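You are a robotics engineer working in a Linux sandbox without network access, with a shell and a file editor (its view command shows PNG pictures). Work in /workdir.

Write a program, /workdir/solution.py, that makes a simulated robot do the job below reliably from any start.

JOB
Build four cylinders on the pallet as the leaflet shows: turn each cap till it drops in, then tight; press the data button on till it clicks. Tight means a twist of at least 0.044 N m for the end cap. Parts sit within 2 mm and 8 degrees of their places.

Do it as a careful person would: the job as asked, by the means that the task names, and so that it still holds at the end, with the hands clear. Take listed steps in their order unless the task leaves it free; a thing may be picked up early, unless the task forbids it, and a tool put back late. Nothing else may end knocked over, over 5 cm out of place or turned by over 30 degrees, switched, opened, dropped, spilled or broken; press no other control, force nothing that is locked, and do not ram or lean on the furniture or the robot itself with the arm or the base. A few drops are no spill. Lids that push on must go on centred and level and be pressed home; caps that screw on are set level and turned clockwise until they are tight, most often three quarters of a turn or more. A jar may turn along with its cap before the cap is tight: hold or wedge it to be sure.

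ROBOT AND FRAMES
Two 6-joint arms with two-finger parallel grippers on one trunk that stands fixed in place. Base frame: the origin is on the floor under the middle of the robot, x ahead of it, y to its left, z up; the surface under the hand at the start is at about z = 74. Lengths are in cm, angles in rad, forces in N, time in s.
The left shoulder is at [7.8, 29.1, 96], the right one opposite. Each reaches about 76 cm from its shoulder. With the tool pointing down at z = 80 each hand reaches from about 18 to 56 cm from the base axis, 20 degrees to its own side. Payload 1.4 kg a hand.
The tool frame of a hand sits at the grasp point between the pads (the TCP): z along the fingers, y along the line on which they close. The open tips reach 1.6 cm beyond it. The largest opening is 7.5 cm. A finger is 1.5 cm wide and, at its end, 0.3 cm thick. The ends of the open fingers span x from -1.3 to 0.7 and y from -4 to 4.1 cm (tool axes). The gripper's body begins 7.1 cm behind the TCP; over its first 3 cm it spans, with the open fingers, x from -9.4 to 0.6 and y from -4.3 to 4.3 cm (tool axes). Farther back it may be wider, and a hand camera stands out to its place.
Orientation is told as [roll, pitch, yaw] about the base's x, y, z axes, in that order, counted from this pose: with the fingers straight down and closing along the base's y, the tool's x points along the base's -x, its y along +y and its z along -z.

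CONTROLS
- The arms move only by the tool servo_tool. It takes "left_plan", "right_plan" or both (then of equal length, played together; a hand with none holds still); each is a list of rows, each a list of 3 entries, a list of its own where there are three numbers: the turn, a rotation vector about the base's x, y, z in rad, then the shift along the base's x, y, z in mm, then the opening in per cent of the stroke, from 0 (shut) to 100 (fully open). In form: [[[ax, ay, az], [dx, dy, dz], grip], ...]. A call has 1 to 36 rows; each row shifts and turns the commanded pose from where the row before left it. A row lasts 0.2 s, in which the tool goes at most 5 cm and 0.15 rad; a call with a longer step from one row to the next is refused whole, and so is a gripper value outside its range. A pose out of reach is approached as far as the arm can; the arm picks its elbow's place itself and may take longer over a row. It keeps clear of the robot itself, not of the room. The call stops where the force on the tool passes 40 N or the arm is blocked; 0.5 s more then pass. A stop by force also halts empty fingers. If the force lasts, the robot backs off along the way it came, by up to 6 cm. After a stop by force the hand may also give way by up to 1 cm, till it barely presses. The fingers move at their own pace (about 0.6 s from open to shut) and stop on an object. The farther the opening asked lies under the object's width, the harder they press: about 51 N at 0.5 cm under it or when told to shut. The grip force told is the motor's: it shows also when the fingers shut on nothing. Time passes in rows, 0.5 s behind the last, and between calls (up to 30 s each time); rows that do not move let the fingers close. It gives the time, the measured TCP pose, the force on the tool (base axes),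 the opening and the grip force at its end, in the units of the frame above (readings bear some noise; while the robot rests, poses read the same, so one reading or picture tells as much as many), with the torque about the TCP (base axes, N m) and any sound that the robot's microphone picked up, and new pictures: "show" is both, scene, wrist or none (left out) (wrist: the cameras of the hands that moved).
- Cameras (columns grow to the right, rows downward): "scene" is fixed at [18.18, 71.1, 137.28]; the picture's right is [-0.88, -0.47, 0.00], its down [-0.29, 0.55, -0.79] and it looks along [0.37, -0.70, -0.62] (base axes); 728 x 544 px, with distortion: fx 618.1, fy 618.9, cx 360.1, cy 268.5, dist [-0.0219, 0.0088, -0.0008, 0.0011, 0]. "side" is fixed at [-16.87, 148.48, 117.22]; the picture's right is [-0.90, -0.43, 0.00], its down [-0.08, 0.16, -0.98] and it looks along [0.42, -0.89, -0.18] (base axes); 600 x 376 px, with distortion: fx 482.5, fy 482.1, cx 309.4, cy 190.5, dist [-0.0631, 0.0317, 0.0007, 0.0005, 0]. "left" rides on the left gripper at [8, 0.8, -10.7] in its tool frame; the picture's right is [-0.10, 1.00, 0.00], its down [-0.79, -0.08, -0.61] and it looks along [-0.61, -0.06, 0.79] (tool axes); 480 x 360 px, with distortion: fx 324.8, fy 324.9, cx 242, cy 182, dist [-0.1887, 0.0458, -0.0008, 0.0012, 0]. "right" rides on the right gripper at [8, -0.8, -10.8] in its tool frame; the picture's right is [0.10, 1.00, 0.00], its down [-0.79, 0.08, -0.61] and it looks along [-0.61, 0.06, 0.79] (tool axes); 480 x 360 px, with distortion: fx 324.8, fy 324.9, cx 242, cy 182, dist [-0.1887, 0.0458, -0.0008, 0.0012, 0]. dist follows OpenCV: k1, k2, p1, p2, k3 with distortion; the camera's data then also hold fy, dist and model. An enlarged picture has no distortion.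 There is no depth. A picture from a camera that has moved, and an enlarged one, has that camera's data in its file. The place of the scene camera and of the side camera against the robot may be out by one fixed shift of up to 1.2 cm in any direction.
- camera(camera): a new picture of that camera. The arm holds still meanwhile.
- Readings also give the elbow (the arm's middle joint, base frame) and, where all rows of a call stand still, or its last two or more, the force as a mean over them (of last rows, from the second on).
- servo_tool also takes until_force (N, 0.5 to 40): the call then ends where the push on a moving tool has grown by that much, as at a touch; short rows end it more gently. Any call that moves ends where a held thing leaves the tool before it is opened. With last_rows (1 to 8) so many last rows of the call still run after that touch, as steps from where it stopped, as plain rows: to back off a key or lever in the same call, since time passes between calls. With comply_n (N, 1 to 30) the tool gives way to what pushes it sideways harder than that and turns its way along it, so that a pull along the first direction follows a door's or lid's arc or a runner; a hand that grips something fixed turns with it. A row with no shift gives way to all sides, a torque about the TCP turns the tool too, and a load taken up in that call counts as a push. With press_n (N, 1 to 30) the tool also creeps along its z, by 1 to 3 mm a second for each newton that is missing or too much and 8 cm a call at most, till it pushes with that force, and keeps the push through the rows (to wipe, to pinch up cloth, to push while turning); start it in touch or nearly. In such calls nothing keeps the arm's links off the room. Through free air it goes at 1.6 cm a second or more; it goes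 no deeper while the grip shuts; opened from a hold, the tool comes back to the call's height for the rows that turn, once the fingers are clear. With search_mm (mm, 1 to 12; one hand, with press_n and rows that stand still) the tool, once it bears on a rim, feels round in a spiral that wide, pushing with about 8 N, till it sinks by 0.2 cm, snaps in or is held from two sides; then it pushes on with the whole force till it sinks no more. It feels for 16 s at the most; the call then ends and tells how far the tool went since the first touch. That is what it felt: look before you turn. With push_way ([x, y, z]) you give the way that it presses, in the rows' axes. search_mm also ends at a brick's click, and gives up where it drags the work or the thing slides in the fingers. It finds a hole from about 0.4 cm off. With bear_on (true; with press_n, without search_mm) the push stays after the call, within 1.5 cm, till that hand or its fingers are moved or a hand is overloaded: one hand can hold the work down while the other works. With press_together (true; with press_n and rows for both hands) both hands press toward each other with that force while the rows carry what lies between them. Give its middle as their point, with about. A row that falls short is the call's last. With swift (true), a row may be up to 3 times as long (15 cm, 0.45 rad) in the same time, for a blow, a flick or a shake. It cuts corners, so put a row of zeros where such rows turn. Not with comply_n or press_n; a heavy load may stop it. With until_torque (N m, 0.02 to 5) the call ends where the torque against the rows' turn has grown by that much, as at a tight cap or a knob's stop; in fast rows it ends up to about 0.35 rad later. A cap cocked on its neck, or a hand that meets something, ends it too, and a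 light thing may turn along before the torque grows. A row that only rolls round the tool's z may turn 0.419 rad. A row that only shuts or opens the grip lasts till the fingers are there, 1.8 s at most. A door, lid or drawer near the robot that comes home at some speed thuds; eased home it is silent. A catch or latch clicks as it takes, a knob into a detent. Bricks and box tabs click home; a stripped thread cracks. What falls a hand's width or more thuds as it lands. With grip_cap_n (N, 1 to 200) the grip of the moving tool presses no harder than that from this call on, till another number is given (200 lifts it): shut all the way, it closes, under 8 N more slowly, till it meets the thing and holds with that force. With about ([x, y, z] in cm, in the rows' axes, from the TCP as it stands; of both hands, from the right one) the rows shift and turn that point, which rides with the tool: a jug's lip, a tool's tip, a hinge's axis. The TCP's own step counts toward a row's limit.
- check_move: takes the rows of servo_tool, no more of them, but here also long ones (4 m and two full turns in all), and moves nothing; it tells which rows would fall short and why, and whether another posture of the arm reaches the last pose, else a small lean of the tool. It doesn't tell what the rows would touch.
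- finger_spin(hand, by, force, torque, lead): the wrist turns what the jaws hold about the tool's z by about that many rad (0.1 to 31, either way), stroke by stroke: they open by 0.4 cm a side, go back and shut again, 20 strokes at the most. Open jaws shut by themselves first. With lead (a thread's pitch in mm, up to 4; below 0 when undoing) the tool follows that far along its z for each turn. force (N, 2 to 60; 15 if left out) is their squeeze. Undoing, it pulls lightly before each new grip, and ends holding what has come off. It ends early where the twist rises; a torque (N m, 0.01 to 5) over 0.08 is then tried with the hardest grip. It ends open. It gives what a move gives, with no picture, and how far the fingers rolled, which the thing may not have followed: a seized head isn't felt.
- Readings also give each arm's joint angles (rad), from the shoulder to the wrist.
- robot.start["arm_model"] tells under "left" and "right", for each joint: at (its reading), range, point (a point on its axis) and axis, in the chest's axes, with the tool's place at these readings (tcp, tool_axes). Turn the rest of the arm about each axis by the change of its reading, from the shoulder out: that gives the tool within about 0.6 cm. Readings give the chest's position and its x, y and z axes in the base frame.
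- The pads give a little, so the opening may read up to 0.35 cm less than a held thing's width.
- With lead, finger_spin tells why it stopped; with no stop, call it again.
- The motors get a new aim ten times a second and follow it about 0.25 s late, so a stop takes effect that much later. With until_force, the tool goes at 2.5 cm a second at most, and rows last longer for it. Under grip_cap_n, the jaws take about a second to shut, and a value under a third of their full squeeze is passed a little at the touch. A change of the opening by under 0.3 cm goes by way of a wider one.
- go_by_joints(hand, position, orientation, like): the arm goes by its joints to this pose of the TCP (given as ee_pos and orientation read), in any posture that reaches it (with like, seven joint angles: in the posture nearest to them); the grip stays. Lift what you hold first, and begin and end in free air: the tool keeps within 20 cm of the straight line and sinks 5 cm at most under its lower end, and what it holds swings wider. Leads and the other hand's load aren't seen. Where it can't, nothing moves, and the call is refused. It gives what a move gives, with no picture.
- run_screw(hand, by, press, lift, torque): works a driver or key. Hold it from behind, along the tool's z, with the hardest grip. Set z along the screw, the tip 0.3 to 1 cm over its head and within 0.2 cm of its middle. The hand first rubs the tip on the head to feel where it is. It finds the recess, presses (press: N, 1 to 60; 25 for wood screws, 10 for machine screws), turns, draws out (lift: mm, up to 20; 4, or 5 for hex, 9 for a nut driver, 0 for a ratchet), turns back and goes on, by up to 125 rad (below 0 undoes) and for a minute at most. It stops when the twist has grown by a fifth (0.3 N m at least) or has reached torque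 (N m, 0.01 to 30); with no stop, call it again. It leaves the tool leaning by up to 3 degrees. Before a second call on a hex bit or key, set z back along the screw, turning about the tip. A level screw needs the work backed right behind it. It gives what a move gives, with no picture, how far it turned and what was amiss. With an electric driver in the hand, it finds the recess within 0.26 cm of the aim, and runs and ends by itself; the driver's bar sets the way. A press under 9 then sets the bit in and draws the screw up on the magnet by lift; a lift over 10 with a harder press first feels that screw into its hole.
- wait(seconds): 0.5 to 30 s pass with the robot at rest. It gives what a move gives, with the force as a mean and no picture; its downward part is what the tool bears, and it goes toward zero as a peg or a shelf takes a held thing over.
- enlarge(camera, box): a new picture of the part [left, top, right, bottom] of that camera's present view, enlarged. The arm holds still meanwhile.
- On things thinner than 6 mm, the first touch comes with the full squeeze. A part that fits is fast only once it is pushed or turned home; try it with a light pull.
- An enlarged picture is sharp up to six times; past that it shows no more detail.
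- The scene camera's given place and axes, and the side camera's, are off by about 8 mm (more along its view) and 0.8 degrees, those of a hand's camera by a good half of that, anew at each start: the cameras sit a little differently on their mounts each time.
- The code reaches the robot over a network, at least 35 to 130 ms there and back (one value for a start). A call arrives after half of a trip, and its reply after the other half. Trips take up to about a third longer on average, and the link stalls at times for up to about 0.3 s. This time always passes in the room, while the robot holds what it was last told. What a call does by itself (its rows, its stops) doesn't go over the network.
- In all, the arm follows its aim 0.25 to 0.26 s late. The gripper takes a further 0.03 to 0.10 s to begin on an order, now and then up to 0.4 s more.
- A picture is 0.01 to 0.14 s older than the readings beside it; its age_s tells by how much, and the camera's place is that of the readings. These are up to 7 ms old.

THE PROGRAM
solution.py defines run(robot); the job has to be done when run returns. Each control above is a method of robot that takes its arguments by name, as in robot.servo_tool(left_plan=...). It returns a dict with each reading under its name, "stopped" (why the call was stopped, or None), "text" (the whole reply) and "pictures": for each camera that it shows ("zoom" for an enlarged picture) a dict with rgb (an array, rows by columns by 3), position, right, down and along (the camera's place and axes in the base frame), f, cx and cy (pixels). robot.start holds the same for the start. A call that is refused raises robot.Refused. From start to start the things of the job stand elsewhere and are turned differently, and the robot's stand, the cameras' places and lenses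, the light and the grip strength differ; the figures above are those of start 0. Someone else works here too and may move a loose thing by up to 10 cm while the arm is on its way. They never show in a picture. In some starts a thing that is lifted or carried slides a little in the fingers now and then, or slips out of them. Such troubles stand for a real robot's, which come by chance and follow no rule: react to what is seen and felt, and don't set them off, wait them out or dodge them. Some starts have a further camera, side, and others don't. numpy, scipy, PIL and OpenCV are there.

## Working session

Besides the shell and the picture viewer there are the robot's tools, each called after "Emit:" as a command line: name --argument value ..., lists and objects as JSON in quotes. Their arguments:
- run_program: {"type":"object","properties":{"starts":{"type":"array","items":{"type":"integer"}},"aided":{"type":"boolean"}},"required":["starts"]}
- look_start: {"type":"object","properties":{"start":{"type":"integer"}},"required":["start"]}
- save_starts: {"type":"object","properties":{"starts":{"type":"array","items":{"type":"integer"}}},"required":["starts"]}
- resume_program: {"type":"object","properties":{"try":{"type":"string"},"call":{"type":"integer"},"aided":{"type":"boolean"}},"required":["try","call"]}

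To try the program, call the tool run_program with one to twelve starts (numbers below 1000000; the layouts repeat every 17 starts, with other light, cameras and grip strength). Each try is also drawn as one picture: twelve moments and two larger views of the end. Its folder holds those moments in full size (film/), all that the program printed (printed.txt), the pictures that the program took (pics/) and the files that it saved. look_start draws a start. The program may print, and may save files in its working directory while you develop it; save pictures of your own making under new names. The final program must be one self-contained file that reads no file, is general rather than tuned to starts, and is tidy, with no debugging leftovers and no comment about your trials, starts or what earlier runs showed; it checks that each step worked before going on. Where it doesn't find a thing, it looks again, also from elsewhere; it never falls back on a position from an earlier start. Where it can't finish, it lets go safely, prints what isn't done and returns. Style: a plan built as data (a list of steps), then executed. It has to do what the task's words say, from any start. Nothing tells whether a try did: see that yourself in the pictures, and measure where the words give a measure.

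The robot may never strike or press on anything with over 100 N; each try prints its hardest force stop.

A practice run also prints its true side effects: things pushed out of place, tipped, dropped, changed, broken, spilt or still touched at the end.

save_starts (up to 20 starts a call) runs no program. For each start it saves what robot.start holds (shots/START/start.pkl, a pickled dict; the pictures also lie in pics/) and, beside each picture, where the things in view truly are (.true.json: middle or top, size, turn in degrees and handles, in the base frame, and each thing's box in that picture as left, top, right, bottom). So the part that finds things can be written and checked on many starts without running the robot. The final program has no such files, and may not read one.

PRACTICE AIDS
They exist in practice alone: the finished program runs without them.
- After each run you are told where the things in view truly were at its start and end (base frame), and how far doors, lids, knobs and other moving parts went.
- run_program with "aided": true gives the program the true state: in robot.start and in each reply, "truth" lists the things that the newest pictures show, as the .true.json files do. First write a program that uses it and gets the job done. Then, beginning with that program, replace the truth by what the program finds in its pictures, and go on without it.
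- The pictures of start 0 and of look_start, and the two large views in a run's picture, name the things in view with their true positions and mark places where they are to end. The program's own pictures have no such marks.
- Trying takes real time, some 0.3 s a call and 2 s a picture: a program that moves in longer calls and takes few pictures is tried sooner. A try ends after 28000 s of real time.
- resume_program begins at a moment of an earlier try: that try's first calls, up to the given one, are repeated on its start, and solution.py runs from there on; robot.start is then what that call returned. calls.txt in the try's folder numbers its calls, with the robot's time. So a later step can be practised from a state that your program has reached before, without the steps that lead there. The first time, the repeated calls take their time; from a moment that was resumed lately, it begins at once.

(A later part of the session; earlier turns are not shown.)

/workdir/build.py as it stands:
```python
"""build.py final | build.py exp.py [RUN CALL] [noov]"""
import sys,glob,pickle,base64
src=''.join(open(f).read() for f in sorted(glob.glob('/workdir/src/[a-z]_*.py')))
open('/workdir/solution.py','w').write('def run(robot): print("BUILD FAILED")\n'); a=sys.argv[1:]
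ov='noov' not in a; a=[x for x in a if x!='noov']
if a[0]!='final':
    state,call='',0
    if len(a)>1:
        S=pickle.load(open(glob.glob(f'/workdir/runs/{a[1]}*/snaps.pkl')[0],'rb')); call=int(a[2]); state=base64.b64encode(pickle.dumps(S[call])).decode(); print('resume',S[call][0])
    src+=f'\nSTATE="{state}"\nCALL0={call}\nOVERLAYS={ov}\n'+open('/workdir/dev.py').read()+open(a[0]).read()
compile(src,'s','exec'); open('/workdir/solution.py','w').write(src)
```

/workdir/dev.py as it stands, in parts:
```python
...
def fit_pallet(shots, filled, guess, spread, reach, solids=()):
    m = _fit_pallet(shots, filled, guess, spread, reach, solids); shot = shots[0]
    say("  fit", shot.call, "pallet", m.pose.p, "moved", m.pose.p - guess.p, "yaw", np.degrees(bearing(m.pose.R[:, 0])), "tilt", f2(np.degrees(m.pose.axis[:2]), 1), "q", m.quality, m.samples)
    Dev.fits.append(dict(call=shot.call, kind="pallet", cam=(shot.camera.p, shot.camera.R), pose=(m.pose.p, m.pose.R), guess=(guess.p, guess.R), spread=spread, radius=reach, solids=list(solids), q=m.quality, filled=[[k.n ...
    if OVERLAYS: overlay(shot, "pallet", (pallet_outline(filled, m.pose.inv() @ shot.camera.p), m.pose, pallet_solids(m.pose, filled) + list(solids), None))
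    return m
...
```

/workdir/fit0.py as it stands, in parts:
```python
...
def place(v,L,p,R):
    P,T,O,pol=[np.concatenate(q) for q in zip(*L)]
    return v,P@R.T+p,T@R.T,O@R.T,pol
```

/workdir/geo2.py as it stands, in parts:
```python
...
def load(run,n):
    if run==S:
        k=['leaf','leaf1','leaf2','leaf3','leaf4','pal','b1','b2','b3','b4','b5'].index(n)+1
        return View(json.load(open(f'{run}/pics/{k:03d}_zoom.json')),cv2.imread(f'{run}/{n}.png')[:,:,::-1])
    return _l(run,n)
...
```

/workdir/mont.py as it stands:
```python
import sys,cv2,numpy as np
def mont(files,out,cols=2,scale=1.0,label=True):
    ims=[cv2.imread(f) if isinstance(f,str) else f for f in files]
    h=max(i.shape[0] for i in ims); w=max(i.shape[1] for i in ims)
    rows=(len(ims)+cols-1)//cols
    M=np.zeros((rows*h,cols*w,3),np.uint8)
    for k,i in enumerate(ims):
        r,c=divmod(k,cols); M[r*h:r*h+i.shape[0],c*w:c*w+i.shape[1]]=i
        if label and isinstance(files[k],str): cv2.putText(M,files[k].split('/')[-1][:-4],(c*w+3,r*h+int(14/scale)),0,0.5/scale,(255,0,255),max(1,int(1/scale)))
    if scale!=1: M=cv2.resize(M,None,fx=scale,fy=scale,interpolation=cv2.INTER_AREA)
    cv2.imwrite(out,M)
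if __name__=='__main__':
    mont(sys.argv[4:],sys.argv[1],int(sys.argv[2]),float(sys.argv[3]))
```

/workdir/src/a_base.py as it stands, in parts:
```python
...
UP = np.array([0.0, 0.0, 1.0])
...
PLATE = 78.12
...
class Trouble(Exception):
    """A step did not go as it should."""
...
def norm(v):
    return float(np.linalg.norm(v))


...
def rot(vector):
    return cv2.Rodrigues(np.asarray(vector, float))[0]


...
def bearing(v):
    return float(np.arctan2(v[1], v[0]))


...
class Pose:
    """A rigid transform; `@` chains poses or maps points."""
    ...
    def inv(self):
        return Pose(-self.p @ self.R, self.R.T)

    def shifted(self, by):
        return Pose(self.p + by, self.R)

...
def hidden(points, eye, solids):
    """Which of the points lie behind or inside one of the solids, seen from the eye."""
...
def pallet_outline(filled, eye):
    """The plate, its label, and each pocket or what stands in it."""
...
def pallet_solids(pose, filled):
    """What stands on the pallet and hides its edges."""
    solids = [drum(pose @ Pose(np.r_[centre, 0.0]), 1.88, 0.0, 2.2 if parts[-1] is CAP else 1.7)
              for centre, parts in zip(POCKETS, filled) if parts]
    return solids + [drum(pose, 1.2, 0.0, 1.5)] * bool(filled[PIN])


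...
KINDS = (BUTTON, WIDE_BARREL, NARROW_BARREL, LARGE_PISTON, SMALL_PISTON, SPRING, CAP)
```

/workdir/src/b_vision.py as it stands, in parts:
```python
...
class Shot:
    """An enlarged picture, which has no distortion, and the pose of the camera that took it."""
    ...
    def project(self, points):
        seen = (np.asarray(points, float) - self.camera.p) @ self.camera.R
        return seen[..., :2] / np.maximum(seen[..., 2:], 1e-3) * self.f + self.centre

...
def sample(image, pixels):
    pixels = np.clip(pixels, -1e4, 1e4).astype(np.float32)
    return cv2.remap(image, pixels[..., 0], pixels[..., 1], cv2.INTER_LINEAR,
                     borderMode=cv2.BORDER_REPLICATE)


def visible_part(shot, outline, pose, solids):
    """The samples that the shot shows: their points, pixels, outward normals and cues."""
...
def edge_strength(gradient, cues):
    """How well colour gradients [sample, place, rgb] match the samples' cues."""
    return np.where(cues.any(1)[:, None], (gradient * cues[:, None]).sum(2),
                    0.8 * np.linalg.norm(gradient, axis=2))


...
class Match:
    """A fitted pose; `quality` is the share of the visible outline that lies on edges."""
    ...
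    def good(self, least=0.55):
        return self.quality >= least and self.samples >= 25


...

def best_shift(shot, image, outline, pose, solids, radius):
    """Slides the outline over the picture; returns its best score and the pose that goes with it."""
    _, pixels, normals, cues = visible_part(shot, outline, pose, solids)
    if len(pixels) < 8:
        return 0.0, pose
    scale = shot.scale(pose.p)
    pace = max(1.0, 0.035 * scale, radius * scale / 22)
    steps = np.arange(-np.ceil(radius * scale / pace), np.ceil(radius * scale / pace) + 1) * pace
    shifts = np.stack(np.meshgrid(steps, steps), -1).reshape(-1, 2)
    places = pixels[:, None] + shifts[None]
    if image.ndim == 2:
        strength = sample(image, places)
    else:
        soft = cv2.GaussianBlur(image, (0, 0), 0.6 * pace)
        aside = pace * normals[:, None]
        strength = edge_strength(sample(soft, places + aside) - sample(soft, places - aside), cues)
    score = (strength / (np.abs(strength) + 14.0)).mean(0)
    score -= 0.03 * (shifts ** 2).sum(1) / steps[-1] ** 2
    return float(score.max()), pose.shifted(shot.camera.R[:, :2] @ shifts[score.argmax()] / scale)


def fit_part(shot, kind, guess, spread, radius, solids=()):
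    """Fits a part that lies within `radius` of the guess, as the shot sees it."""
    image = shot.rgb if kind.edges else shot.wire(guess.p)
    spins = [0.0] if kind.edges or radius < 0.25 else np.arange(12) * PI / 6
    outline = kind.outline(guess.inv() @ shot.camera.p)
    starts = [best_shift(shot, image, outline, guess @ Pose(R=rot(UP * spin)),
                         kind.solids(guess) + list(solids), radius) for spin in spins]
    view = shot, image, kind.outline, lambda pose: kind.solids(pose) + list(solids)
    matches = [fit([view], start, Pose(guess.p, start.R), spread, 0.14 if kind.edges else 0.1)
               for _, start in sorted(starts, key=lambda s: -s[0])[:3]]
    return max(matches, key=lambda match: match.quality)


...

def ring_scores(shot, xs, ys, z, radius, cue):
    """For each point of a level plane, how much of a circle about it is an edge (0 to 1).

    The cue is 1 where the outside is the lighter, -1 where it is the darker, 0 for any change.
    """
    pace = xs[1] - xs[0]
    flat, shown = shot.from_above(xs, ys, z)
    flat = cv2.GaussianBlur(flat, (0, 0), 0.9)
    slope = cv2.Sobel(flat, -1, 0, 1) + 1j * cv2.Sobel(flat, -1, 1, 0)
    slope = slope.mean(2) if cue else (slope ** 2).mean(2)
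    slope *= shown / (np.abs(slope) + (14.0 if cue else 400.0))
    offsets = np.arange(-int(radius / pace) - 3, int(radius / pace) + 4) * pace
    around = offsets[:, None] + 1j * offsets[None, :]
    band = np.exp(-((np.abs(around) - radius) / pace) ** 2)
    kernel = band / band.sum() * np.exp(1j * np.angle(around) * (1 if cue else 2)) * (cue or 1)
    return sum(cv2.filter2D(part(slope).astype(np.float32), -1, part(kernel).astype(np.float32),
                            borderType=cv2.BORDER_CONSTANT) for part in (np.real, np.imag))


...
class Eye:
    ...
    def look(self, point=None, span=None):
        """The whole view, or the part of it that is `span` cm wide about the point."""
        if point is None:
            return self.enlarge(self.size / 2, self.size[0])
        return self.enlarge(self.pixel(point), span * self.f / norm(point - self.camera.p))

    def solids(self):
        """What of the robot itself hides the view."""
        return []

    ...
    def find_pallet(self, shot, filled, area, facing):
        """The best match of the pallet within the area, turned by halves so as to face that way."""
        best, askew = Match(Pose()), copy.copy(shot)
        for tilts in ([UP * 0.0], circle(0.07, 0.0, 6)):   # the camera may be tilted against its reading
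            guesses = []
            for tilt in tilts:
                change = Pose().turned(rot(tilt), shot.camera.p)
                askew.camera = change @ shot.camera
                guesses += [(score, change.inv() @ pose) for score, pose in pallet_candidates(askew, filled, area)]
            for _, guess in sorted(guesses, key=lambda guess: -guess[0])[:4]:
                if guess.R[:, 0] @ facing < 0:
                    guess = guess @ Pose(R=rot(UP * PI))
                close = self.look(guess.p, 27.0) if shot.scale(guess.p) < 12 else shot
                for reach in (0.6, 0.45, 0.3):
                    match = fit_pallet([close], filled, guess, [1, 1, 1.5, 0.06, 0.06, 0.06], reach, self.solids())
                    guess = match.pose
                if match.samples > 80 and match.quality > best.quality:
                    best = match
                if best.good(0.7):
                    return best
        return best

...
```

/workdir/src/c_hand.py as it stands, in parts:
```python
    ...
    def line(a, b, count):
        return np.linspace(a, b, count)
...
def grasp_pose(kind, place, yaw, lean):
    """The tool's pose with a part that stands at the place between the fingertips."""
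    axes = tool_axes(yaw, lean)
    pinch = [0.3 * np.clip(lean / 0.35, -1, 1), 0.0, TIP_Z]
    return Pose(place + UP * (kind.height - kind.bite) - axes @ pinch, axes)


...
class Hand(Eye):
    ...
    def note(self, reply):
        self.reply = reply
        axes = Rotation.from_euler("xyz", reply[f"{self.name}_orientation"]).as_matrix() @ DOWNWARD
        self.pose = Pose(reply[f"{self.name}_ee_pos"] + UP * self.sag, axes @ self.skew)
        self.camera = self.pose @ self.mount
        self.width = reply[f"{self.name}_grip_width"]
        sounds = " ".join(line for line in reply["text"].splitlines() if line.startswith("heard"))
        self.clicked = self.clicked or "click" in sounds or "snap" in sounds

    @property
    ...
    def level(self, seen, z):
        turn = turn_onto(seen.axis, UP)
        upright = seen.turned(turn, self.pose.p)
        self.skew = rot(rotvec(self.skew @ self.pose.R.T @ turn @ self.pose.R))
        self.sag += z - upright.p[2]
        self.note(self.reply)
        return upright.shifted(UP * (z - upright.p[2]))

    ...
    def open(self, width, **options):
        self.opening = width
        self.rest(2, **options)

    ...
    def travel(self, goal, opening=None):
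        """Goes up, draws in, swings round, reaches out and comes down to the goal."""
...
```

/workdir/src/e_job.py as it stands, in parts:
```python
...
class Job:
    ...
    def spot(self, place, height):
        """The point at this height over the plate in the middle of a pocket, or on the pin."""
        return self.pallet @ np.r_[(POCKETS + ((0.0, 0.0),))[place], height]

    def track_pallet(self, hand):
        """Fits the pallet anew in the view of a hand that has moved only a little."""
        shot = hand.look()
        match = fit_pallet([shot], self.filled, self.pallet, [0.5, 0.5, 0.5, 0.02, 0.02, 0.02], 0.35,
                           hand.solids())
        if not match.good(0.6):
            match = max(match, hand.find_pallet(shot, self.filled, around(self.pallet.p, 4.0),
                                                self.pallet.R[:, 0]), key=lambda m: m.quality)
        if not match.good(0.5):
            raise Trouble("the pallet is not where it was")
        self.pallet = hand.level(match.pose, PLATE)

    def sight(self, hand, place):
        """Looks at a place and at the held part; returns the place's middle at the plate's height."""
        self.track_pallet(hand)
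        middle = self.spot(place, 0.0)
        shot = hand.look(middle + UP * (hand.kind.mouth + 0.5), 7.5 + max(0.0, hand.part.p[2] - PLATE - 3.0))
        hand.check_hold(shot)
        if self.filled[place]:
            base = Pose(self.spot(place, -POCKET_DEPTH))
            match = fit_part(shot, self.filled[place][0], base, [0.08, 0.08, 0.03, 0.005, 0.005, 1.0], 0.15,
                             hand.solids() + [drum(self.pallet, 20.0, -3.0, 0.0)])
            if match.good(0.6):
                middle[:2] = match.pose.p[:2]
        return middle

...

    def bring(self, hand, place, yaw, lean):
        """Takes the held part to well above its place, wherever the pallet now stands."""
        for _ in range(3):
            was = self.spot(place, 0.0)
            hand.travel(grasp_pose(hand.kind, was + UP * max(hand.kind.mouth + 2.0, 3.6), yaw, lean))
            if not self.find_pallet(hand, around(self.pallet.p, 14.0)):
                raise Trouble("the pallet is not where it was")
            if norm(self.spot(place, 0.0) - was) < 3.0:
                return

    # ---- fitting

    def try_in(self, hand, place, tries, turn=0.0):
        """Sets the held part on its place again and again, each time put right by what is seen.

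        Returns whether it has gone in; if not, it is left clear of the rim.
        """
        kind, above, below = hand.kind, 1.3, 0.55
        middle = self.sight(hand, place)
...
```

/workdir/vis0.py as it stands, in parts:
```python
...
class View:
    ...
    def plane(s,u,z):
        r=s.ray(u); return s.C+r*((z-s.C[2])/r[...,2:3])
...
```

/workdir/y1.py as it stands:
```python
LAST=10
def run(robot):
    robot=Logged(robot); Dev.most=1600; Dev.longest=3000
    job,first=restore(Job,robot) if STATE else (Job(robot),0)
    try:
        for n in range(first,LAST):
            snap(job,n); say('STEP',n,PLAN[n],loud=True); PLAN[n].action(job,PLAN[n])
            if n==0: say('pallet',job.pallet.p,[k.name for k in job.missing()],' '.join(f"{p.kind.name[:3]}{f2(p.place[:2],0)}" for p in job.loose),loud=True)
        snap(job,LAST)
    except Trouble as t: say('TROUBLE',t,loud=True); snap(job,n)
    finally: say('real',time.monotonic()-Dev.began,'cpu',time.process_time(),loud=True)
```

```bash
cd /workdir; sed -n '/STEP 4/,$p' runs/028_start1/log.txt | cut -c1-220; ls runs/028_start1 | tail -12 | tr '\n' ' '; ls runs/028_start1/pics | tail -4; grep -h "allow" -r runs/028_start1/log.txt | head -2 | cut -c1-400
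```

```text
[144 133s] STEP 4 narrow-bore barrel at pocket 4
[145 140s]     r 27 d [-19.86,-36.42,17.59] w [-0.01,0.1,-0.92] -> [22.35,-39.89,100.48] F [-0.7,0.4,-0.6] T [-0.02,0.01,-0.1] g 4.9 0.1  
[146 142s]     l 10 d [8.24,-5.71,-18.31] w [0.0,-0.0,0.12] -> [30.7,34.18,82.85] F [-1.0,0.9,3.3] T [-0.05,0.11,-0.03] g 5.58 0.1  
[147 142s]   fit 147 narrow-bore barrel [31.28,35.43,73.91] moved [-0.04,-0.09,-0.09] tilt [0.1,-0.1] q 0.72 166
[147 142s]   fit 147 narrow-bore barrel [31.28,35.43,73.91] moved [0.0,0.0,-0.0] tilt [0.1,-0.1] q 0.72 166
[147 142s]   level l q [-0.176,0.019,0.0,2.44,0.407,1.62,0.241] skew [-0.5,4.36,0.1] sag -0.49 T
[148 143s]     l 3 d [0.27,1.08,-3.37] w [0.01,0.01,-0.0] -> [30.92,35.19,79.43] F [-0.1,0.2,3.3] T [-0.05,0.09,-0.04] g 5.58 0.1  
[149 143s]   fit 149 narrow-bore barrel [31.34,35.62,73.97] moved [0.03,0.21,-0.03] tilt [-0.2,0.2] q 0.82 164
[149 143s]   level l q [-0.209,0.147,0.0,2.48,0.244,1.62,0.208] skew [-0.82,4.48,0.18] sag -0.46 T
[150 145s]     l 3 d [0.26,0.39,-2.07] w [-0.0,-0.0,0.0] -> [31.22,35.59,77.37] F [-0.3,-0.1,2.1] T [-0.02,0.11,0.0] g 5.58 0.1  
[150 145s] grasp err [0.04,0.01,0.01]
[151 147s]     l 6 d [0.0,0.0,0.0] w [0.0,0.0,0.0] -> [31.16,35.63,77.3] F [0.7,-0.0,1.1] T [-0.02,0.07,0.01] g 3.87 31.4 {'grip_cap_n': 30.0} 
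[152 148s]     l 3 d [-0.23,-0.11,2.49] w [0.0,0.0,0.0] -> [30.63,35.47,79.43] F [0.7,0.8,-1.6] T [0.01,-0.03,-0.04] g 3.87 30.7  
[153 148s]   fit 153 narrow-bore barrel [30.74,35.54,76.15] moved [-0.01,0.07,0.02] tilt [0.5,-0.3] q 0.81 145
[153 148s] grip [0.16,-0.0,1.53] [-0.2,-0.0,-0.98] 3.87
[154 152s]     l 17 d [4.4,-28.02,5.65] w [-0.01,-0.01,-1.08] -> [35.3,7.56,85.47] F [1.2,1.5,0.9] T [0.07,0.02,-0.01] g 3.87 30.3  
[155 152s]   fit 155 pallet [34.68,2.09,78.08] moved [0.03,0.08,-0.04] yaw -25.52 tilt [-0.3,0.1] q 0.28 261
[155 152s]   fit 155 pallet [34.68,2.08,78.06] moved [0.01,-0.01,-0.01] yaw -25.55 tilt [-0.4,0.1] q 0.28 261
[155 152s]   fit 155 pallet [34.68,2.07,78.06] moved [-0.0,-0.02,-0.01] yaw -25.49 tilt [-0.3,0.0] q 0.28 261
[156 152s]   fit 156 pallet [33.76,-11.95,78.03] moved [0.01,-0.01,-0.09] yaw 9.0 tilt [-0.4,-1.1] q 0.21 342
[156 152s]   fit 156 pallet [33.66,-11.89,77.96] moved [-0.09,0.06,-0.07] yaw 7.79 tilt [-0.0,-2.0] q 0.2 342
[156 152s]   fit 156 pallet [33.68,-11.65,78.02] moved [0.01,0.24,0.06] yaw 7.42 tilt [0.2,-2.4] q 0.21 341
[157 152s]   fit 157 pallet [38.8,-7.45,76.95] moved [-0.12,0.48,0.31] yaw 13.25 tilt [3.7,-1.7] q 0.22 183
[157 152s]   fit 157 pallet [38.79,-7.4,76.95] moved [-0.01,0.05,-0.0] yaw 13.14 tilt [2.9,-1.4] q 0.21 183
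[157 152s]   fit 157 pallet [38.8,-7.34,76.95] moved [0.01,0.05,-0.0] yaw 13.06 tilt [3.2,-1.2] q 0.22 184
[158 152s]   fit 158 pallet [38.39,-6.43,77.86] moved [-0.04,0.02,-0.17] yaw 12.02 tilt [-1.3,-2.9] q 0.23 183
[158 152s]   fit 158 pallet [38.39,-6.43,77.84] moved [0.0,-0.0,-0.02] yaw 12.03 tilt [-1.0,-2.8] q 0.25 182
[158 152s]   fit 158 pallet [38.39,-6.43,77.84] moved [-0.0,0.0,0.0] yaw 12.01 tilt [-1.0,-2.8] q 0.25 182
[158 152s]   fit 155 pallet [34.89,1.53,77.49] moved [0.21,-0.27,-0.6] yaw -25.12 tilt [-3.7,0.5] q 0.24 254
[158 152s]   fit 155 pallet [34.93,1.46,77.34] moved [0.04,-0.06,-0.15] yaw -25.56 tilt [-2.8,1.8] q 0.26 254
[158 152s]   fit 155 pallet [34.95,1.42,77.25] moved [0.03,-0.04,-0.09] yaw -25.81 tilt [-2.2,2.7] q 0.26 254
[159 152s]   fit 159 pallet [39.43,0.79,77.19] moved [-0.02,-0.22,0.0] yaw -11.02 tilt [-0.9,-0.4] q 0.3 200
[159 152s]   fit 159 pallet [39.51,0.68,77.11] moved [0.09,-0.11,-0.09] yaw -11.92 tilt [-2.3,1.4] q 0.35 198
[159 152s]   fit 159 pallet [39.53,0.66,77.07] moved [0.02,-0.02,-0.04] yaw -12.13 tilt [-2.6,1.7] q 0.35 199
[159 152s] TROUBLE the pallet is not where it was
[159 152s] SNAP 4
[159 152s] real 104.98 cpu 9.65
o147_narrow-bore_barrel.jpg o149_narrow-bore_barrel.jpg o153_narrow-bore_barrel.jpg o155_pallet.jpg o156_pallet.jpg o157_pallet.jpg o158_pallet.jpg o159_pallet.jpg pics printed.txt snaps.pkl solution.py 181_zoom.json
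181_zoom.png
182_zoom.json
182_zoom.png
[80 56s] ['stopped', 'text', 't', 'left_ee_pos', 'left_orientation', 'left_force', 'left_wrist_torque', 'left_grip_width', 'left_grasp_force', 'left_joint angles', 'left_elbow', 'right_ee_pos', 'right_orientation', 'right_force', 'right_wrist_torque', 'right_grip_width', 'right_grasp_force', 'right_joint angles', 'right_elbow', "right joints allow a turn about the tool's z of", 'chest position', '
```

```bash
cd /workdir; python3 mont.py view/m.png 2 0.5 runs/028_start1/o155_pallet.jpg runs/028_start1/o147_narrow-bore_barrel.jpg runs/028_start1/o153_narrow-bore_barrel.jpg runs/028_start1/o116_wide-bore_barrel.jpg
```

```text
(no output)
```

View /workdir/view/m.png

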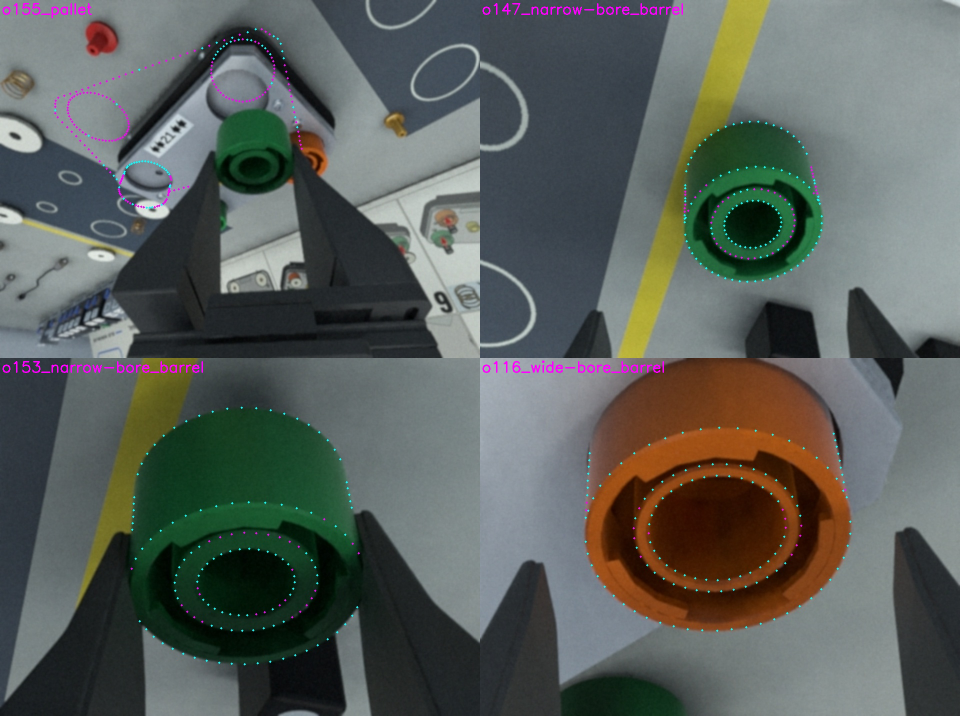

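```bash
cd /workdir; cat offline.py; sed -n 76,100p src/b_vision.py; cat runs/028_start1/pics/182_zoom.json | head -30 | tr -d '\n ' | cut -c1-600; echo; ls runs/028_start1/pics | head -5; tail -3 runs/028_start1/calls.txt | cut -c1-200
```

```text
"""helpers to use src/ offline"""
import glob,json,pickle,os
src=''.join(open(f).read() for f in sorted(glob.glob('/workdir/src/[a-z]_*.py')))
exec(compile(src,'src','exec'))
def pic(run,n):
    f=glob.glob(f'{run}/pics/{n:03d}_*.json')[0]; p=json.load(open(f)); p['rgb']=cv2.imread(f[:-4]+'png')[:,:,::-1]; return p
def campose(p):
    u,_,v=np.linalg.svd(np.array([p[a] for a in ('right','down','along')]).T); return Pose(p['position'],u@v)
def draw(shot,outline,pose,solids=(),image=None,k=2):
    im=cv2.resize(shot.rgb,None,fx=k,fy=k).astype(np.uint8)[:,:,::-1].copy()
    pts,px,n,c=visible_part(shot,outline,pose,solids)
    if len(px):
        d=nearest_edges(shot.rgb if image is None else image,px,n,c,2.5)
        for a,e in zip(px,d): cv2.circle(im,tuple(int(q) for q in (a*k+(k-1)/2).round()),k,(255,255,0) if abs(e)<1.1 else (255,0,255),-1)
    return im

def edge_strength(gradient, cues):
    """How well colour gradients [sample, place, rgb] match the samples' cues."""
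    return np.where(cues.any(1)[:, None], (gradient * cues[:, None]).sum(2),
                    0.8 * np.linalg.norm(gradient, axis=2))


def nearest_edges(image, pixels, normals, cues, reach):
    """How far along each normal the best edge (in a grey picture: ridge) lies; NaN for none."""
    steps = np.arange(-np.ceil(reach) - 3, np.ceil(reach) + 3.1, 0.5)
    across = pixels[:, None] + steps[None, :, None] * normals[:, None]
    along = (normals[:, ::-1] * [1, -1])[:, None]
    profile = sum(sample(image, across + k * along) for k in (-1.5, 0.0, 1.5)) / 3
    if image.ndim == 2:
        strength = gaussian_filter1d(profile, 1.5, axis=1)
    else:
        strength = edge_strength(2 * gaussian_filter1d(profile, 2.0, axis=1, order=1), cues)
    before, here, after = strength[:, :-2], strength[:, 1:-1], strength[:, 2:]
    steps = steps[1:-1]
    peak = (here >= before) & (here > after) & (here > 1.6) & (np.abs(steps) <= reach)
    score = np.where(peak, np.sqrt(np.abs(here)) * np.exp(-1.5 * (steps / reach) ** 2), 0.0)
    best = np.arange(len(pixels)), score.argmax(1)
    bend = np.minimum(before[best] - 2 * here[best] + after[best], -1e-6)
    found = steps[best[1]] + 0.25 * (before[best] - after[best]) / bend
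    return np.where(score[best] > 0, found, np.nan)
{"position":[27.4,14.87,93.76],"right":[0.6861,0.7274,0.011],"down":[0.4199,-0.4084,0.8104],"along":[0.5941,-0.5515,-0.5857],"f":371.6,"cx":272.3,"cy":206.6,"age_s":0.048}

053_zoom.json
053_zoom.png
056_zoom.json
056_zoom.png
059_zoom.json
157 153.7 s enlarge
158 154.0 s enlarge
159 154.4 s enlarge
```

```bash
cd /workdir; cat >> offline.py <<'EOF'
def rundir(r): return glob.glob(f'/workdir/runs/{r}*')[0]
@functools.lru_cache(None)
def picmap(r):
    d=rundir(r); calls=[int(l.split()[0]) for l in open(d+'/calls.txt') if l.split()[-1]=='enlarge']; pics=sorted(glob.glob(d+'/pics/*_zoom.json'),key=lambda f:int(os.path.basename(f).split('_')[0]))
    return dict(zip(calls[::-1],pics[::-1]))
def shot_of(r,F):
    f=picmap(r)[F['call']]; p=json.load(open(f)); p['rgb']=cv2.imread(f[:-4]+'png')[:,:,::-1]; return Shot(p,Pose(*F['cam']))
def fits_of(r): return pickle.load(open(rundir(r)+'/fits.pkl','rb'))
KN={k.name:k for k in KINDS}
EOF
cat > t7.py <<'EOF'
exec(open('offline.py').read())
import time
rng=np.random.default_rng(0)
def near_pallet(shot,filled,guess,solids):
    outline=pallet_outline(filled,guess.inv()@shot.camera.p)
    starts=[]
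    for yaw in np.linspace(-0.12,0.12,7):
        turned=guess@Pose(R=rot(UP*yaw))
        starts.append(best_shift(shot,shot.rgb,outline,turned,pallet_solids(turned,filled)+solids,2.8))
    best=Match(guess)
    for _,pose in sorted(starts,key=lambda s:-s[0])[:2]:
        for reach in (0.6,0.45,0.3):
            m=fit_pallet([shot],filled,pose,[1,1,1.5,.06,.06,.06],reach,solids); pose=m.pose
        best=max(best,m,key=lambda m:m.quality)
        if best.good(0.7): break
    return best
seen=set()
for F in fits_of('028'):
    if F['kind']!='pallet' or F['call'] in seen or F['call']>155: continue
    seen.add(F['call'])
    if F['call']!=155 and len(seen)%3!=1: continue
    shot=shot_of('028',F); filled=[[KN[n] for n in f] for f in F['filled']]; pose=Pose(*F['pose'])
    if F['call']==155:
        pose=Pose([38.5,2.4,PLATE],rot(UP*np.radians(4))); m=near_pallet(shot,filled,pose,F['solids']); pose=m.pose; print(m.pose.p,np.degrees(bearing(m.pose.R[:,0])),m.quality)
    out=[];t=time.time()
    for k in range(8):
        g=pose.shifted(np.r_[rng.uniform(-2.2,2.2,2),rng.uniform(-.5,.5)])@Pose(R=rot(np.r_[rng.uniform(-.03,.03,2),rng.uniform(-.12,.12)]))
        m=near_pallet(shot,filled,g,F['solids']); out.append(f'{m.quality:.2f}/{norm(m.pose.p-pose.p):.2f}')
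    print(F['call'],round(F['q'],2),' '.join(out),round((time.time()-t)/8,2))
EOF
python3 t7.py
```

```text
59 1.0 1.00/0.00 1.00/0.00 1.00/0.00 1.00/0.00 1.00/0.00 1.00/0.00 1.00/0.00 1.00/0.00 0.6
66 1.0 1.00/0.00 1.00/0.00 1.00/0.00 1.00/0.00 1.00/0.00 1.00/0.00 1.00/0.00 0.34/0.80 0.54
78 1.0 1.00/0.00 1.00/0.00 1.00/0.00 1.00/0.00 1.00/0.00 0.41/0.89 1.00/0.00 1.00/0.00 0.61
95 0.98 0.98/0.00 0.98/0.00 0.98/0.00 0.98/0.00 0.40/1.44 0.98/0.00 0.46/0.68 0.98/0.00 0.62
104 0.97 0.97/0.00 0.35/0.81 0.97/0.00 0.97/0.00 0.49/0.78 0.97/0.00 0.97/0.00 0.58/0.41 0.53
115 0.86 0.46/1.19 0.86/0.00 0.86/0.00 0.86/0.00 0.86/0.00 0.86/0.00 0.86/0.00 0.86/0.00 0.6
132 0.96 0.96/0.00 0.96/0.00 0.41/2.12 0.96/0.00 0.96/0.00 0.96/0.00 0.96/0.00 0.96/0.00 0.48
143 0.86 0.86/0.00 0.86/0.00 0.86/0.00 0.50/1.31 0.86/0.00 0.86/0.00 0.86/0.00 0.86/0.00 0.66
[38.38026416  1.3546546  78.16407093] 1.3980507199059393 0.9241071428571429
155 0.28 0.92/0.00 0.92/0.00 0.58/1.41 0.92/0.00 0.92/0.00 0.69/0.32 0.92/0.00 0.92/0.00 0.62
```

```bash
cd /workdir; python3 - <<'EOF'
p='src/b_vision.py'; s=open(p).read()
a=s.index('def best_shift'); b=s.index('def fit_part')
s=s[:a]+'''def best_shift(shot, image, outline, pose, solids, radius, plane):
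    """Slides the outline in the plane of two axes; returns its best score and the pose that has it."""
    points, _, normals, cues = visible_part(shot, outline, pose, solids)
    if len(points) < 8:
        return 0.0, pose
    scale = shot.scale(pose.p)
    pace = max(1.0, 0.035 * scale, radius * scale / 22)
    steps = np.arange(-np.ceil(radius * scale / pace), np.ceil(radius * scale / pace) + 1) * pace / scale
    shifts = np.stack(np.meshgrid(steps, steps), -1).reshape(-1, 2) @ plane.T
    places = shot.project(points[:, None] + shifts[None])
    if image.ndim == 2:
        strength = sample(image, places)
    else:
        soft = cv2.GaussianBlur(image, (0, 0), 0.6 * pace)
        aside = pace * normals[:, None]
        strength = edge_strength(sample(soft, places + aside) - sample(soft, places - aside), cues)
    score = (strength / (np.abs(strength) + 14.0)).mean(0)
    score -= 0.03 * (shifts ** 2).sum(1) / steps[-1] ** 2
    return float(score.max()), pose.shifted(shifts[score.argmax()])


'''+s[b:]
s=s.replace('''                         kind.solids(guess) + list(solids), radius) for spin in spins]''','''                         kind.solids(guess) + list(solids), radius, shot.camera.R[:, :2]) for spin in spins]''')
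s=s.replace('''def ring_scores(''','''def settle_pallet(shot, filled, guess, solids):
    """Fits the pallet from a rough guess."""
    for reach in (0.6, 0.45, 0.3):
        match = fit_pallet([shot], filled, guess, [1, 1, 1.5, 0.06, 0.06, 0.06], reach, solids)
        guess = match.pose
    return match


def pallet_near(shot, filled, guess, solids):
    """The best match of the pallet within 3 cm and 7 degrees of the guess, however much is hidden."""
    outline = pallet_outline(filled, guess.inv() @ shot.camera.p)
    poses = [guess @ Pose(R=rot(UP * yaw)) for yaw in np.linspace(-0.12, 0.12, 9)]
    starts = [best_shift(shot, shot.rgb, outline, pose, pallet_solids(pose, filled) + solids, 3.0, pose.R[:, :2])
              for pose in poses]
    best = Match(guess)
    for _, start in sorted(starts, key=lambda start: -start[0])[:4]:
        if not best.good(0.8):
            best = max(best, settle_pallet(shot, filled, start, solids), key=lambda match: match.quality)
    return best


def ring_scores(''')
s=s.replace('''                for reach in (0.6, 0.45, 0.3):
                    match = fit_pallet([close], filled, guess, [1, 1, 1.5, 0.06, 0.06, 0.06], reach, self.solids())
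                    guess = match.pose
                if match.samples''','''                match = settle_pallet(close, filled, guess, self.solids())
                if match.samples''')
open(p,'w').write(s)
p='t7.py'; s=open(p).read()
a=s.index('def near_pallet'); b=s.index('seen=set()')
s=s[:a]+'near_pallet=pallet_near\n'+s[b:]
open(p,'w').write(s)
EOF
python3 t7.py
```

```text
59 1.0 1.00/0.00 1.00/0.00 1.00/0.00 1.00/0.00 1.00/0.00 1.00/0.00 1.00/0.00 1.00/0.00 0.83
66 1.0 1.00/0.00 1.00/0.00 1.00/0.00 1.00/0.00 1.00/0.00 1.00/0.00 1.00/0.00 1.00/0.00 0.82
78 1.0 1.00/0.00 1.00/0.00 1.00/0.00 1.00/0.00 1.00/0.00 1.00/0.00 1.00/0.00 1.00/0.00 0.84
95 0.98 0.98/0.00 0.98/0.00 0.98/0.00 0.98/0.00 0.98/0.00 0.98/0.00 0.98/0.00 0.98/0.00 0.87
104 0.97 0.97/0.00 0.97/0.00 0.97/0.00 0.97/0.00 0.97/0.00 0.97/0.00 0.97/0.00 0.97/0.00 0.79
115 0.86 0.86/0.00 0.86/0.00 0.86/0.00 0.86/0.00 0.86/0.00 0.86/0.00 0.86/0.00 0.86/0.00 0.82
132 0.96 0.96/0.00 0.96/0.00 0.96/0.00 0.96/0.00 0.96/0.00 0.96/0.00 0.96/0.00 0.96/0.00 0.74
143 0.86 0.86/0.00 0.86/0.00 0.86/0.00 0.86/0.00 0.86/0.00 0.86/0.00 0.86/0.00 0.86/0.00 0.9
[38.3803826   1.35434742 78.16364866] 1.3974123529081783 0.9241071428571429
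155 0.28 0.92/0.00 0.92/0.00 0.92/0.00 0.92/0.00 0.92/0.00 0.92/0.00 0.92/0.00 0.92/0.00 0.81
```

```bash
cd /workdir; python3 - <<'EOF'
p='src/e_job.py'; s=open(p).read()
a=s.index('    def track_pallet'); b=s.index('    def sight')
s=s[:a]+'''    def track_pallet(self, hand):
        """Fits the pallet anew in the view of a hand that is over it."""
        shot = hand.look()
        match = fit_pallet([shot], self.filled, self.pallet, [0.5, 0.5, 0.5, 0.02, 0.02, 0.02], 0.35,
                           hand.solids())
        if not match.good(0.75):
            match = max(match, pallet_near(shot, self.filled, self.pallet, hand.solids()),
                        key=lambda m: m.quality)
        if not match.good(0.6):
            raise Trouble("the pallet is not where it was")
        self.pallet = hand.level(match.pose, PLATE)

'''+s[b:]
a=s.index('    def bring'); b=s.index('    # ---- fitting')
s=s[:a]+'''    def bring(self, hand, place, yaw, lean):
        """Takes the held part to well above its place."""
        hand.travel(grasp_pose(hand.kind, self.spot(place, max(hand.kind.mouth + 2.0, 3.6)), yaw, lean))
        self.track_pallet(hand)

'''+s[b:]
open(p,'w').write(s)
p='src/c_hand.py'; s=open(p).read()
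s=s.replace('''        sounds = " ".join(line for line in reply["text"].splitlines() if line.startswith("heard"))
        self.clicked = self.clicked or "click" in sounds or "snap" in sounds
''','''        self.clicked |= any(sound in str(reply.get("heard")) for sound in ("click", "snap"))
''')
open(p,'w').write(s)
EOF
sed -i '/say(list(hand.reply), loud=True)/d' src/e_job.py
sed -i 's/^LAST=.*/LAST=18/' y1.py; python3 build.py y1.py 028 144
```

```text
resume 4
```

Emit:
resume_program --try "028_start1" --call 144 --aided true

```text
start 1: the program ran to its end; ended at 295 s after 142 calls; force stops 0; side effects: none; picture: runs/029_start1/film.png
truly, at the start (base frame, cm): workpiece pallet middle [38.8, 2.5, 76.4], turned 180.0 degrees; wide-bore barrel middle [59.3, 31.4, 75.2], turned 114.0 degrees; large piston middle [27.4, 3.2, 75.1], turned -11.0 degrees; coil spring middle [41.3, -16.9, 74.8], turned -116.0 degrees; narrow-bore barrel middle [49.9, -1.1, 75.2], turned -154.0 degrees; small piston middle [31.2, 21.0, 75.1], turned -62.0 degrees; coil spring middle [24.6, 10.5, 74.8], turned -156.0 degrees; wide-bore barrel middle [39.2, 24.8, 75.2], turned 6.0 degrees; large piston middle [35.5, 16.1, 75.1], turned -171.0 degrees; coil spring middle [52.3, -24.5, 74.8], turned -53.0 degrees; narrow-bore barrel middle [31.3, 35.1, 75.2], turned 41.0 degrees; small piston middle [48.7, 14.5, 75.1], turned -66.0 degrees; coil spring middle [24.4, -4.3, 74.8], turned -3.0 degrees; end cap middle [41.7, -29.7, 74.4], turned 56.0 degrees; end cap middle [25.6, -10.3, 74.4], turned 16.0 degrees; end cap middle [27.9, -26.3, 74.4], turned 64.0 degrees
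truly, at the end (base frame, cm): workpiece pallet middle [38.8, 2.5, 76.4], turned 180.0 degrees; wide-bore barrel middle [35.5, -3.0, 78.7], turned 64.0 degrees; large piston middle [27.4, 3.2, 75.1], turned -11.0 degrees; coil spring middle [41.3, -16.9, 74.8], turned -116.0 degrees; narrow-bore barrel middle [42.1, -3.1, 78.7], turned 166.0 degrees; small piston middle [42.1, -3.1, 78.8], turned -87.0 degrees; coil spring middle [24.6, 10.5, 74.8], turned -156.0 degrees; wide-bore barrel middle [42.1, 8.1, 78.7], turned -14.0 degrees; large piston middle [42.1, 8.1, 78.8], turned -179.0 degrees; coil spring middle [52.3, -24.5, 74.8], turned -53.0 degrees; narrow-bore barrel middle [35.4, 8.1, 78.7], turned -21.0 degrees; small piston middle [35.5, 8.1, 78.8], turned -102.0 degrees; coil spring middle [24.4, -4.3, 74.8], turned -3.0 degrees; end cap middle [41.7, -29.7, 74.4], turned 56.0 degrees; end cap middle [25.6, -10.3, 74.4], turned 16.0 degrees; end cap middle [27.9, -26.3, 74.4], turned 64.0 degrees
[145 0s] STEP 4 narrow-bore barrel at pocket 4
[164 160s] peck narrow-bore barrel [-0.07,-0.01,-0.46] [1.02,-0.64] barrel z78.9 y-21 t1
[169 164s] inspect narrow-bore barrel [-0.07,-0.0,0.08] [0.11,-0.45] 0.84 140 barrel z78.7 y-21 t0
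[169 164s] STEP 5 wide-bore barrel at pocket 2
[188 190s] peck wide-bore barrel [-0.13,-0.33,0.01] [-0.17,0.22] barrel z79.4 y64 t2
[191 193s] peck wide-bore barrel [-0.04,0.12,-0.39] [0.31,1.81] barrel z79.0 y64 t2
[196 197s] inspect wide-bore barrel [-0.12,0.14,0.16] [0.15,0.62] 0.82 144 barrel z78.7 y64 t0
[196 197s] STEP 6 large piston at pocket 1
[214 217s] peck large piston [0.17,-0.15,-0.1] [-0.39,0.05] barrel z78.7 y-16 t0
[217 220s] peck large piston [-0.02,0.02,-0.44] [0.6,-0.17] barrel z78.7 y-14 t0
[222 224s] inspect large piston [0.02,0.04,0.04] [1.78,-0.99] 0.9 42 barrel z78.7 y-14 t0
[222 224s] STEP 7 small piston at pocket 3
[240 243s] peck small piston [-0.11,0.08,-0.39] [0.75,-1.1] barrel z78.7 y166 t0
[245 247s] inspect small piston [-0.04,0.04,0.18] [0.41,-0.16] 1.0 44 barrel z78.7 y166 t0
[245 247s] STEP 8 small piston at pocket 4
[264 272s] peck small piston [0.22,-0.14,0.13] [-1.07,0.71] barrel z78.7 y-21 t0
[267 274s] peck small piston [-0.07,0.04,0.07] [1.07,-1.21] barrel z78.7 y-21 t0
[270 278s] peck small piston [-0.02,0.1,0.14] [-0.09,0.1] barrel z78.7 y-20 t0
[273 281s] peck small piston [0.18,-0.12,0.18] [-0.02,0.17] barrel z78.7 y-21 t0
[276 283s] peck small piston [-0.14,0.08,0.13] [0.39,-0.51] barrel z78.7 y-21 t0
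[279 285s] peck small piston [-0.16,0.06,-0.35] [0.86,-0.36] barrel z78.8 y-21 t0
[284 290s] inspect small piston [-0.03,0.04,0.16] [0.45,-1.02] 0.98 44 barrel z78.7 y-21 t0
[284 290s] STEP 9 large piston at pocket 2
[286 295s] TROUBLE the left arm did not get where it was sent
[286 295s] real 189.71 cpu 25.24
```

```bash
cd /workdir; sed -n '/STEP 9/,$p' runs/029_start1/log.txt | cut -c1-320;  sed -n '/STEP 8/,/STEP 9/p' runs/029_start1/log.txt | grep -v level | cut -c1-200 | tail -52
```

```text
[284 290s] STEP 9 large piston at pocket 2
[285 294s]     l 20 d [-12.3,32.84,15.88] w [0.08,0.16,0.99] -> [22.45,16.75,87.56] F [-0.5,-0.9,1.9] T [0.04,0.07,0.06] g 1.7 0.0  left hand out of reach, approached as far as the arm can: row 7 (row 7: the arm would meet the robot's body; short by 0.8 cm and 0.0 rad)
[286 295s]     l 9 d [-0.24,23.19,13.18] w [0.03,0.12,0.99] -> [22.44,16.73,87.57] F [0.0,-1.4,0.2] T [0.01,0.01,0.02] g 1.7 0.1  left hand out of reach, approached as far as the arm can: row 1 (row 1: the arm would meet the robot's body; short by 2.9 cm and 0.105 rad)
[286 295s] TROUBLE the left arm did not get where it was sent
[286 295s] SNAP 9
[286 295s] real 189.71 cpu 25.24
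[266 274s]   fit 266 pallet [38.05,1.41,78.11] moved [0.01,-0.02,-0.01] yaw 3.22 tilt [-1.3,-0.1] q 0.65 296
[266 274s]   fit 266 pallet [38.08,1.38,78.08] moved [0.04,-0.03,-0.02] yaw 2.97 tilt [-1.3,0.1] q 0.66 296
[266 274s]   fit 266 pallet [38.09,1.38,78.08] moved [0.0,-0.0,-0.0] yaw 2.95 tilt [-1.3,0.1] q 0.66 297
[267 274s]   fit 267 small piston [34.76,6.74,79.81] moved [-0.01,0.01,-0.02] tilt [1.1,-1.2] q 0.82 61
[267 274s] grip [0.42,-0.01,1.37] [-0.38,-0.0,-0.92] 0.69
[267 274s]   fit 267 narrow-bore barrel [34.84,6.71,77.53] moved [-0.02,-0.05,0.09] tilt [-0.2,-0.1] q 0.66 89
[267 274s] peck small piston [-0.07,0.04,0.07] [1.07,-1.21] barrel z78.7 y-21 t0
[268 278s]     l 8 d [0.02,0.03,-0.0] w [-0.02,-0.02,-0.0] -> [34.9,6.91,83.44] F [-1.7,-0.2,4.8] T [0.11,0.08,0.03] g 0.69 13.8  
[269 278s]   fit 269 pallet [38.32,1.4,78.13] moved [0.04,0.07,0.01] yaw 1.32 tilt [0.0,0.1] q 0.75 300
[270 278s]   fit 270 small piston [34.98,6.82,79.88] moved [-0.02,0.02,0.02] tilt [-0.1,0.1] q 0.8 61
[270 278s] grip [0.44,-0.01,1.35] [-0.38,-0.0,-0.92] 0.69
[270 278s]   fit 270 narrow-bore barrel [35.0,6.72,77.49] moved [0.1,-0.11,0.05] tilt [-0.0,-0.4] q 0.62 97
[270 278s] peck small piston [-0.02,0.1,0.14] [-0.09,0.1] barrel z78.7 y-20 t0
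[271 281s]     l 8 d [0.03,-0.11,0.0] w [0.0,0.0,0.0] -> [34.99,6.75,83.49] F [0.1,0.6,4.8] T [0.05,0.04,-0.05] g 0.69 14.0  
[272 281s]   fit 272 pallet [38.28,1.34,78.17] moved [-0.04,-0.07,0.05] yaw 1.11 tilt [-0.2,0.1] q 0.75 301
[273 281s]   fit 273 small piston [35.05,6.67,79.92] moved [-0.01,0.01,0.01] tilt [-0.0,0.2] q 0.79 62
[273 281s] grip [0.45,-0.01,1.33] [-0.38,-0.01,-0.92] 0.69
[273 281s]   fit 273 narrow-bore barrel [34.87,6.7,77.46] moved [-0.0,-0.08,0.02] tilt [-0.0,-0.2] q 0.58 103
[273 281s] peck small piston [0.18,-0.12,0.18] [-0.02,0.17] barrel z78.7 y-21 t0
[274 283s]     l 8 d [-0.18,0.11,0.0] w [0.0,0.0,-0.0] -> [34.63,6.92,83.41] F [-1.8,2.8,2.8] T [0.09,0.08,-0.05] g 0.7 13.8  
[275 283s]   fit 275 pallet [38.27,1.33,78.03] moved [0.0,-0.02,-0.09] yaw 1.24 tilt [0.2,-0.1] q 0.78 297
[276 283s]   fit 276 small piston [34.73,6.83,79.87] moved [0.05,-0.04,-0.05] tilt [0.4,-0.5] q 0.79 61
[276 283s] grip [0.4,-0.0,1.4] [-0.39,-0.01,-0.92] 0.7
[276 283s]   fit 276 narrow-bore barrel [34.88,6.68,77.48] moved [-0.0,-0.08,0.04] tilt [-0.1,-0.0] q 0.53 85
[276 283s] peck small piston [-0.14,0.08,0.13] [0.39,-0.51] barrel z78.7 y-21 t0
[277 285s]     l 8 d [0.12,-0.05,-0.0] w [-0.01,-0.01,-0.0] -> [34.68,6.94,82.97] F [0.5,-0.4,1.2] T [0.02,0.06,0.03] g 0.69 13.6  
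[278 285s]   fit 278 pallet [38.33,1.37,78.19] moved [0.04,0.04,0.07] yaw 1.28 tilt [-0.1,0.1] q 0.75 293
[279 285s]   fit 279 small piston [34.75,6.86,79.39] moved [-0.04,0.02,0.02] tilt [0.9,-0.4] q 0.67 60
[279 285s]   fit 279 small piston [34.75,6.86,79.39] moved [-0.04,0.02,0.02] tilt [0.9,-0.3] q 0.67 60
[279 285s] grip [0.42,-0.0,1.37] [-0.39,0.0,-0.92] 0.69
[279 285s]   fit 279 narrow-bore barrel [34.88,6.72,77.47] moved [-0.03,-0.07,0.03] tilt [-0.1,0.1] q 0.52 85
[279 285s] peck small piston [-0.16,0.06,-0.35] [0.86,-0.36] barrel z78.8 y-21 t0
[280 287s]     l 2 d [0.0,0.0,-0.57] w [0.0,0.0,0.0] -> [34.67,6.95,82.36] F [0.0,-0.3,1.0] T [0.0,0.03,0.0] g 0.69 13.7  
[281 288s]     l 4 d [0.0,0.0,0.0] w [0.0,0.0,0.0] -> [34.62,6.95,82.31] F [0.8,-0.5,0.5] T [0.01,-0.02,0.01] g 1.7 0.0  
[282 290s]     l 4 d [0.0,0.0,3.0] w [0.0,0.0,0.0] -> [34.51,7.1,84.86] F [-0.2,-0.7,-2.7] T [-0.01,-0.06,0.0] g 1.7 0.1  
[283 290s]   fit 283 pallet [38.36,1.41,78.23] moved [0.04,0.03,0.11] yaw 1.28 tilt [-0.2,0.1] q 0.75 304
[283 290s]   fit 283 pallet [38.36,1.4,78.23] moved [0.04,0.03,0.11] yaw 1.27 tilt [-0.2,0.1] q 0.74 304
[283 290s]   fit 283 pallet [38.36,1.4,78.23] moved [0.0,-0.0,-0.0] yaw 1.27 tilt [-0.2,0.1] q 0.75 304
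[283 290s]   fit 283 pallet [38.36,1.4,78.23] moved [-0.0,-0.0,0.0] yaw 1.27 tilt [-0.2,0.1] q 0.74 304
[283 290s]   fit 283 pallet [38.36,1.4,78.23] moved [-0.1,0.02,0.11] yaw 1.28 tilt [-0.2,0.1] q 0.74 304
[283 290s]   fit 283 pallet [38.36,1.4,78.23] moved [-0.0,0.0,0.0] yaw 1.27 tilt [-0.2,0.1] q 0.75 304
[283 290s]   fit 283 pallet [38.36,1.4,78.23] moved [0.0,-0.0,0.0] yaw 1.27 tilt [-0.2,0.1] q 0.75 304
[283 290s]   fit 283 pallet [38.36,1.4,78.23] moved [-0.1,0.03,0.11] yaw 1.26 tilt [-0.2,0.1] q 0.75 304
[283 290s]   fit 283 pallet [38.36,1.4,78.23] moved [-0.0,0.0,-0.0] yaw 1.27 tilt [-0.2,0.1] q 0.75 304
[283 290s]   fit 283 pallet [38.36,1.4,78.23] moved [0.0,-0.0,0.0] yaw 1.27 tilt [-0.2,0.1] q 0.75 304
[283 290s]   fit 283 pallet [38.06,1.48,78.35] moved [-0.12,0.12,0.23] yaw 4.29 tilt [-1.5,-0.8] q 0.6 303
[283 290s]   fit 283 pallet [38.06,1.48,78.35] moved [-0.0,0.0,0.0] yaw 4.29 tilt [-1.5,-0.8] q 0.61 303
[283 290s]   fit 283 pallet [38.06,1.48,78.35] moved [0.0,0.0,0.0] yaw 4.29 tilt [-1.5,-0.8] q 0.61 303
[284 290s]   fit 284 small piston [34.9,6.89,77.85] moved [-0.03,0.04,0.16] tilt [0.5,-1.0] q 0.98 44
[284 290s] inspect small piston [-0.03,0.04,0.16] [0.45,-1.02] 0.98 44 barrel z78.7 y-21 t0
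[284 290s] SNAP 9
[284 290s] STEP 9 large piston at pocket 2
```

```bash
cd /workdir; python3 mont.py view/m.png 2 0.62 runs/029_start1/o275_pallet.jpg runs/029_start1/o276_narrow-bore_barrel.jpg runs/029_start1/o276_small_piston.jpg runs/029_start1/o284_small_piston.jpg
```

```text
(no output)
```

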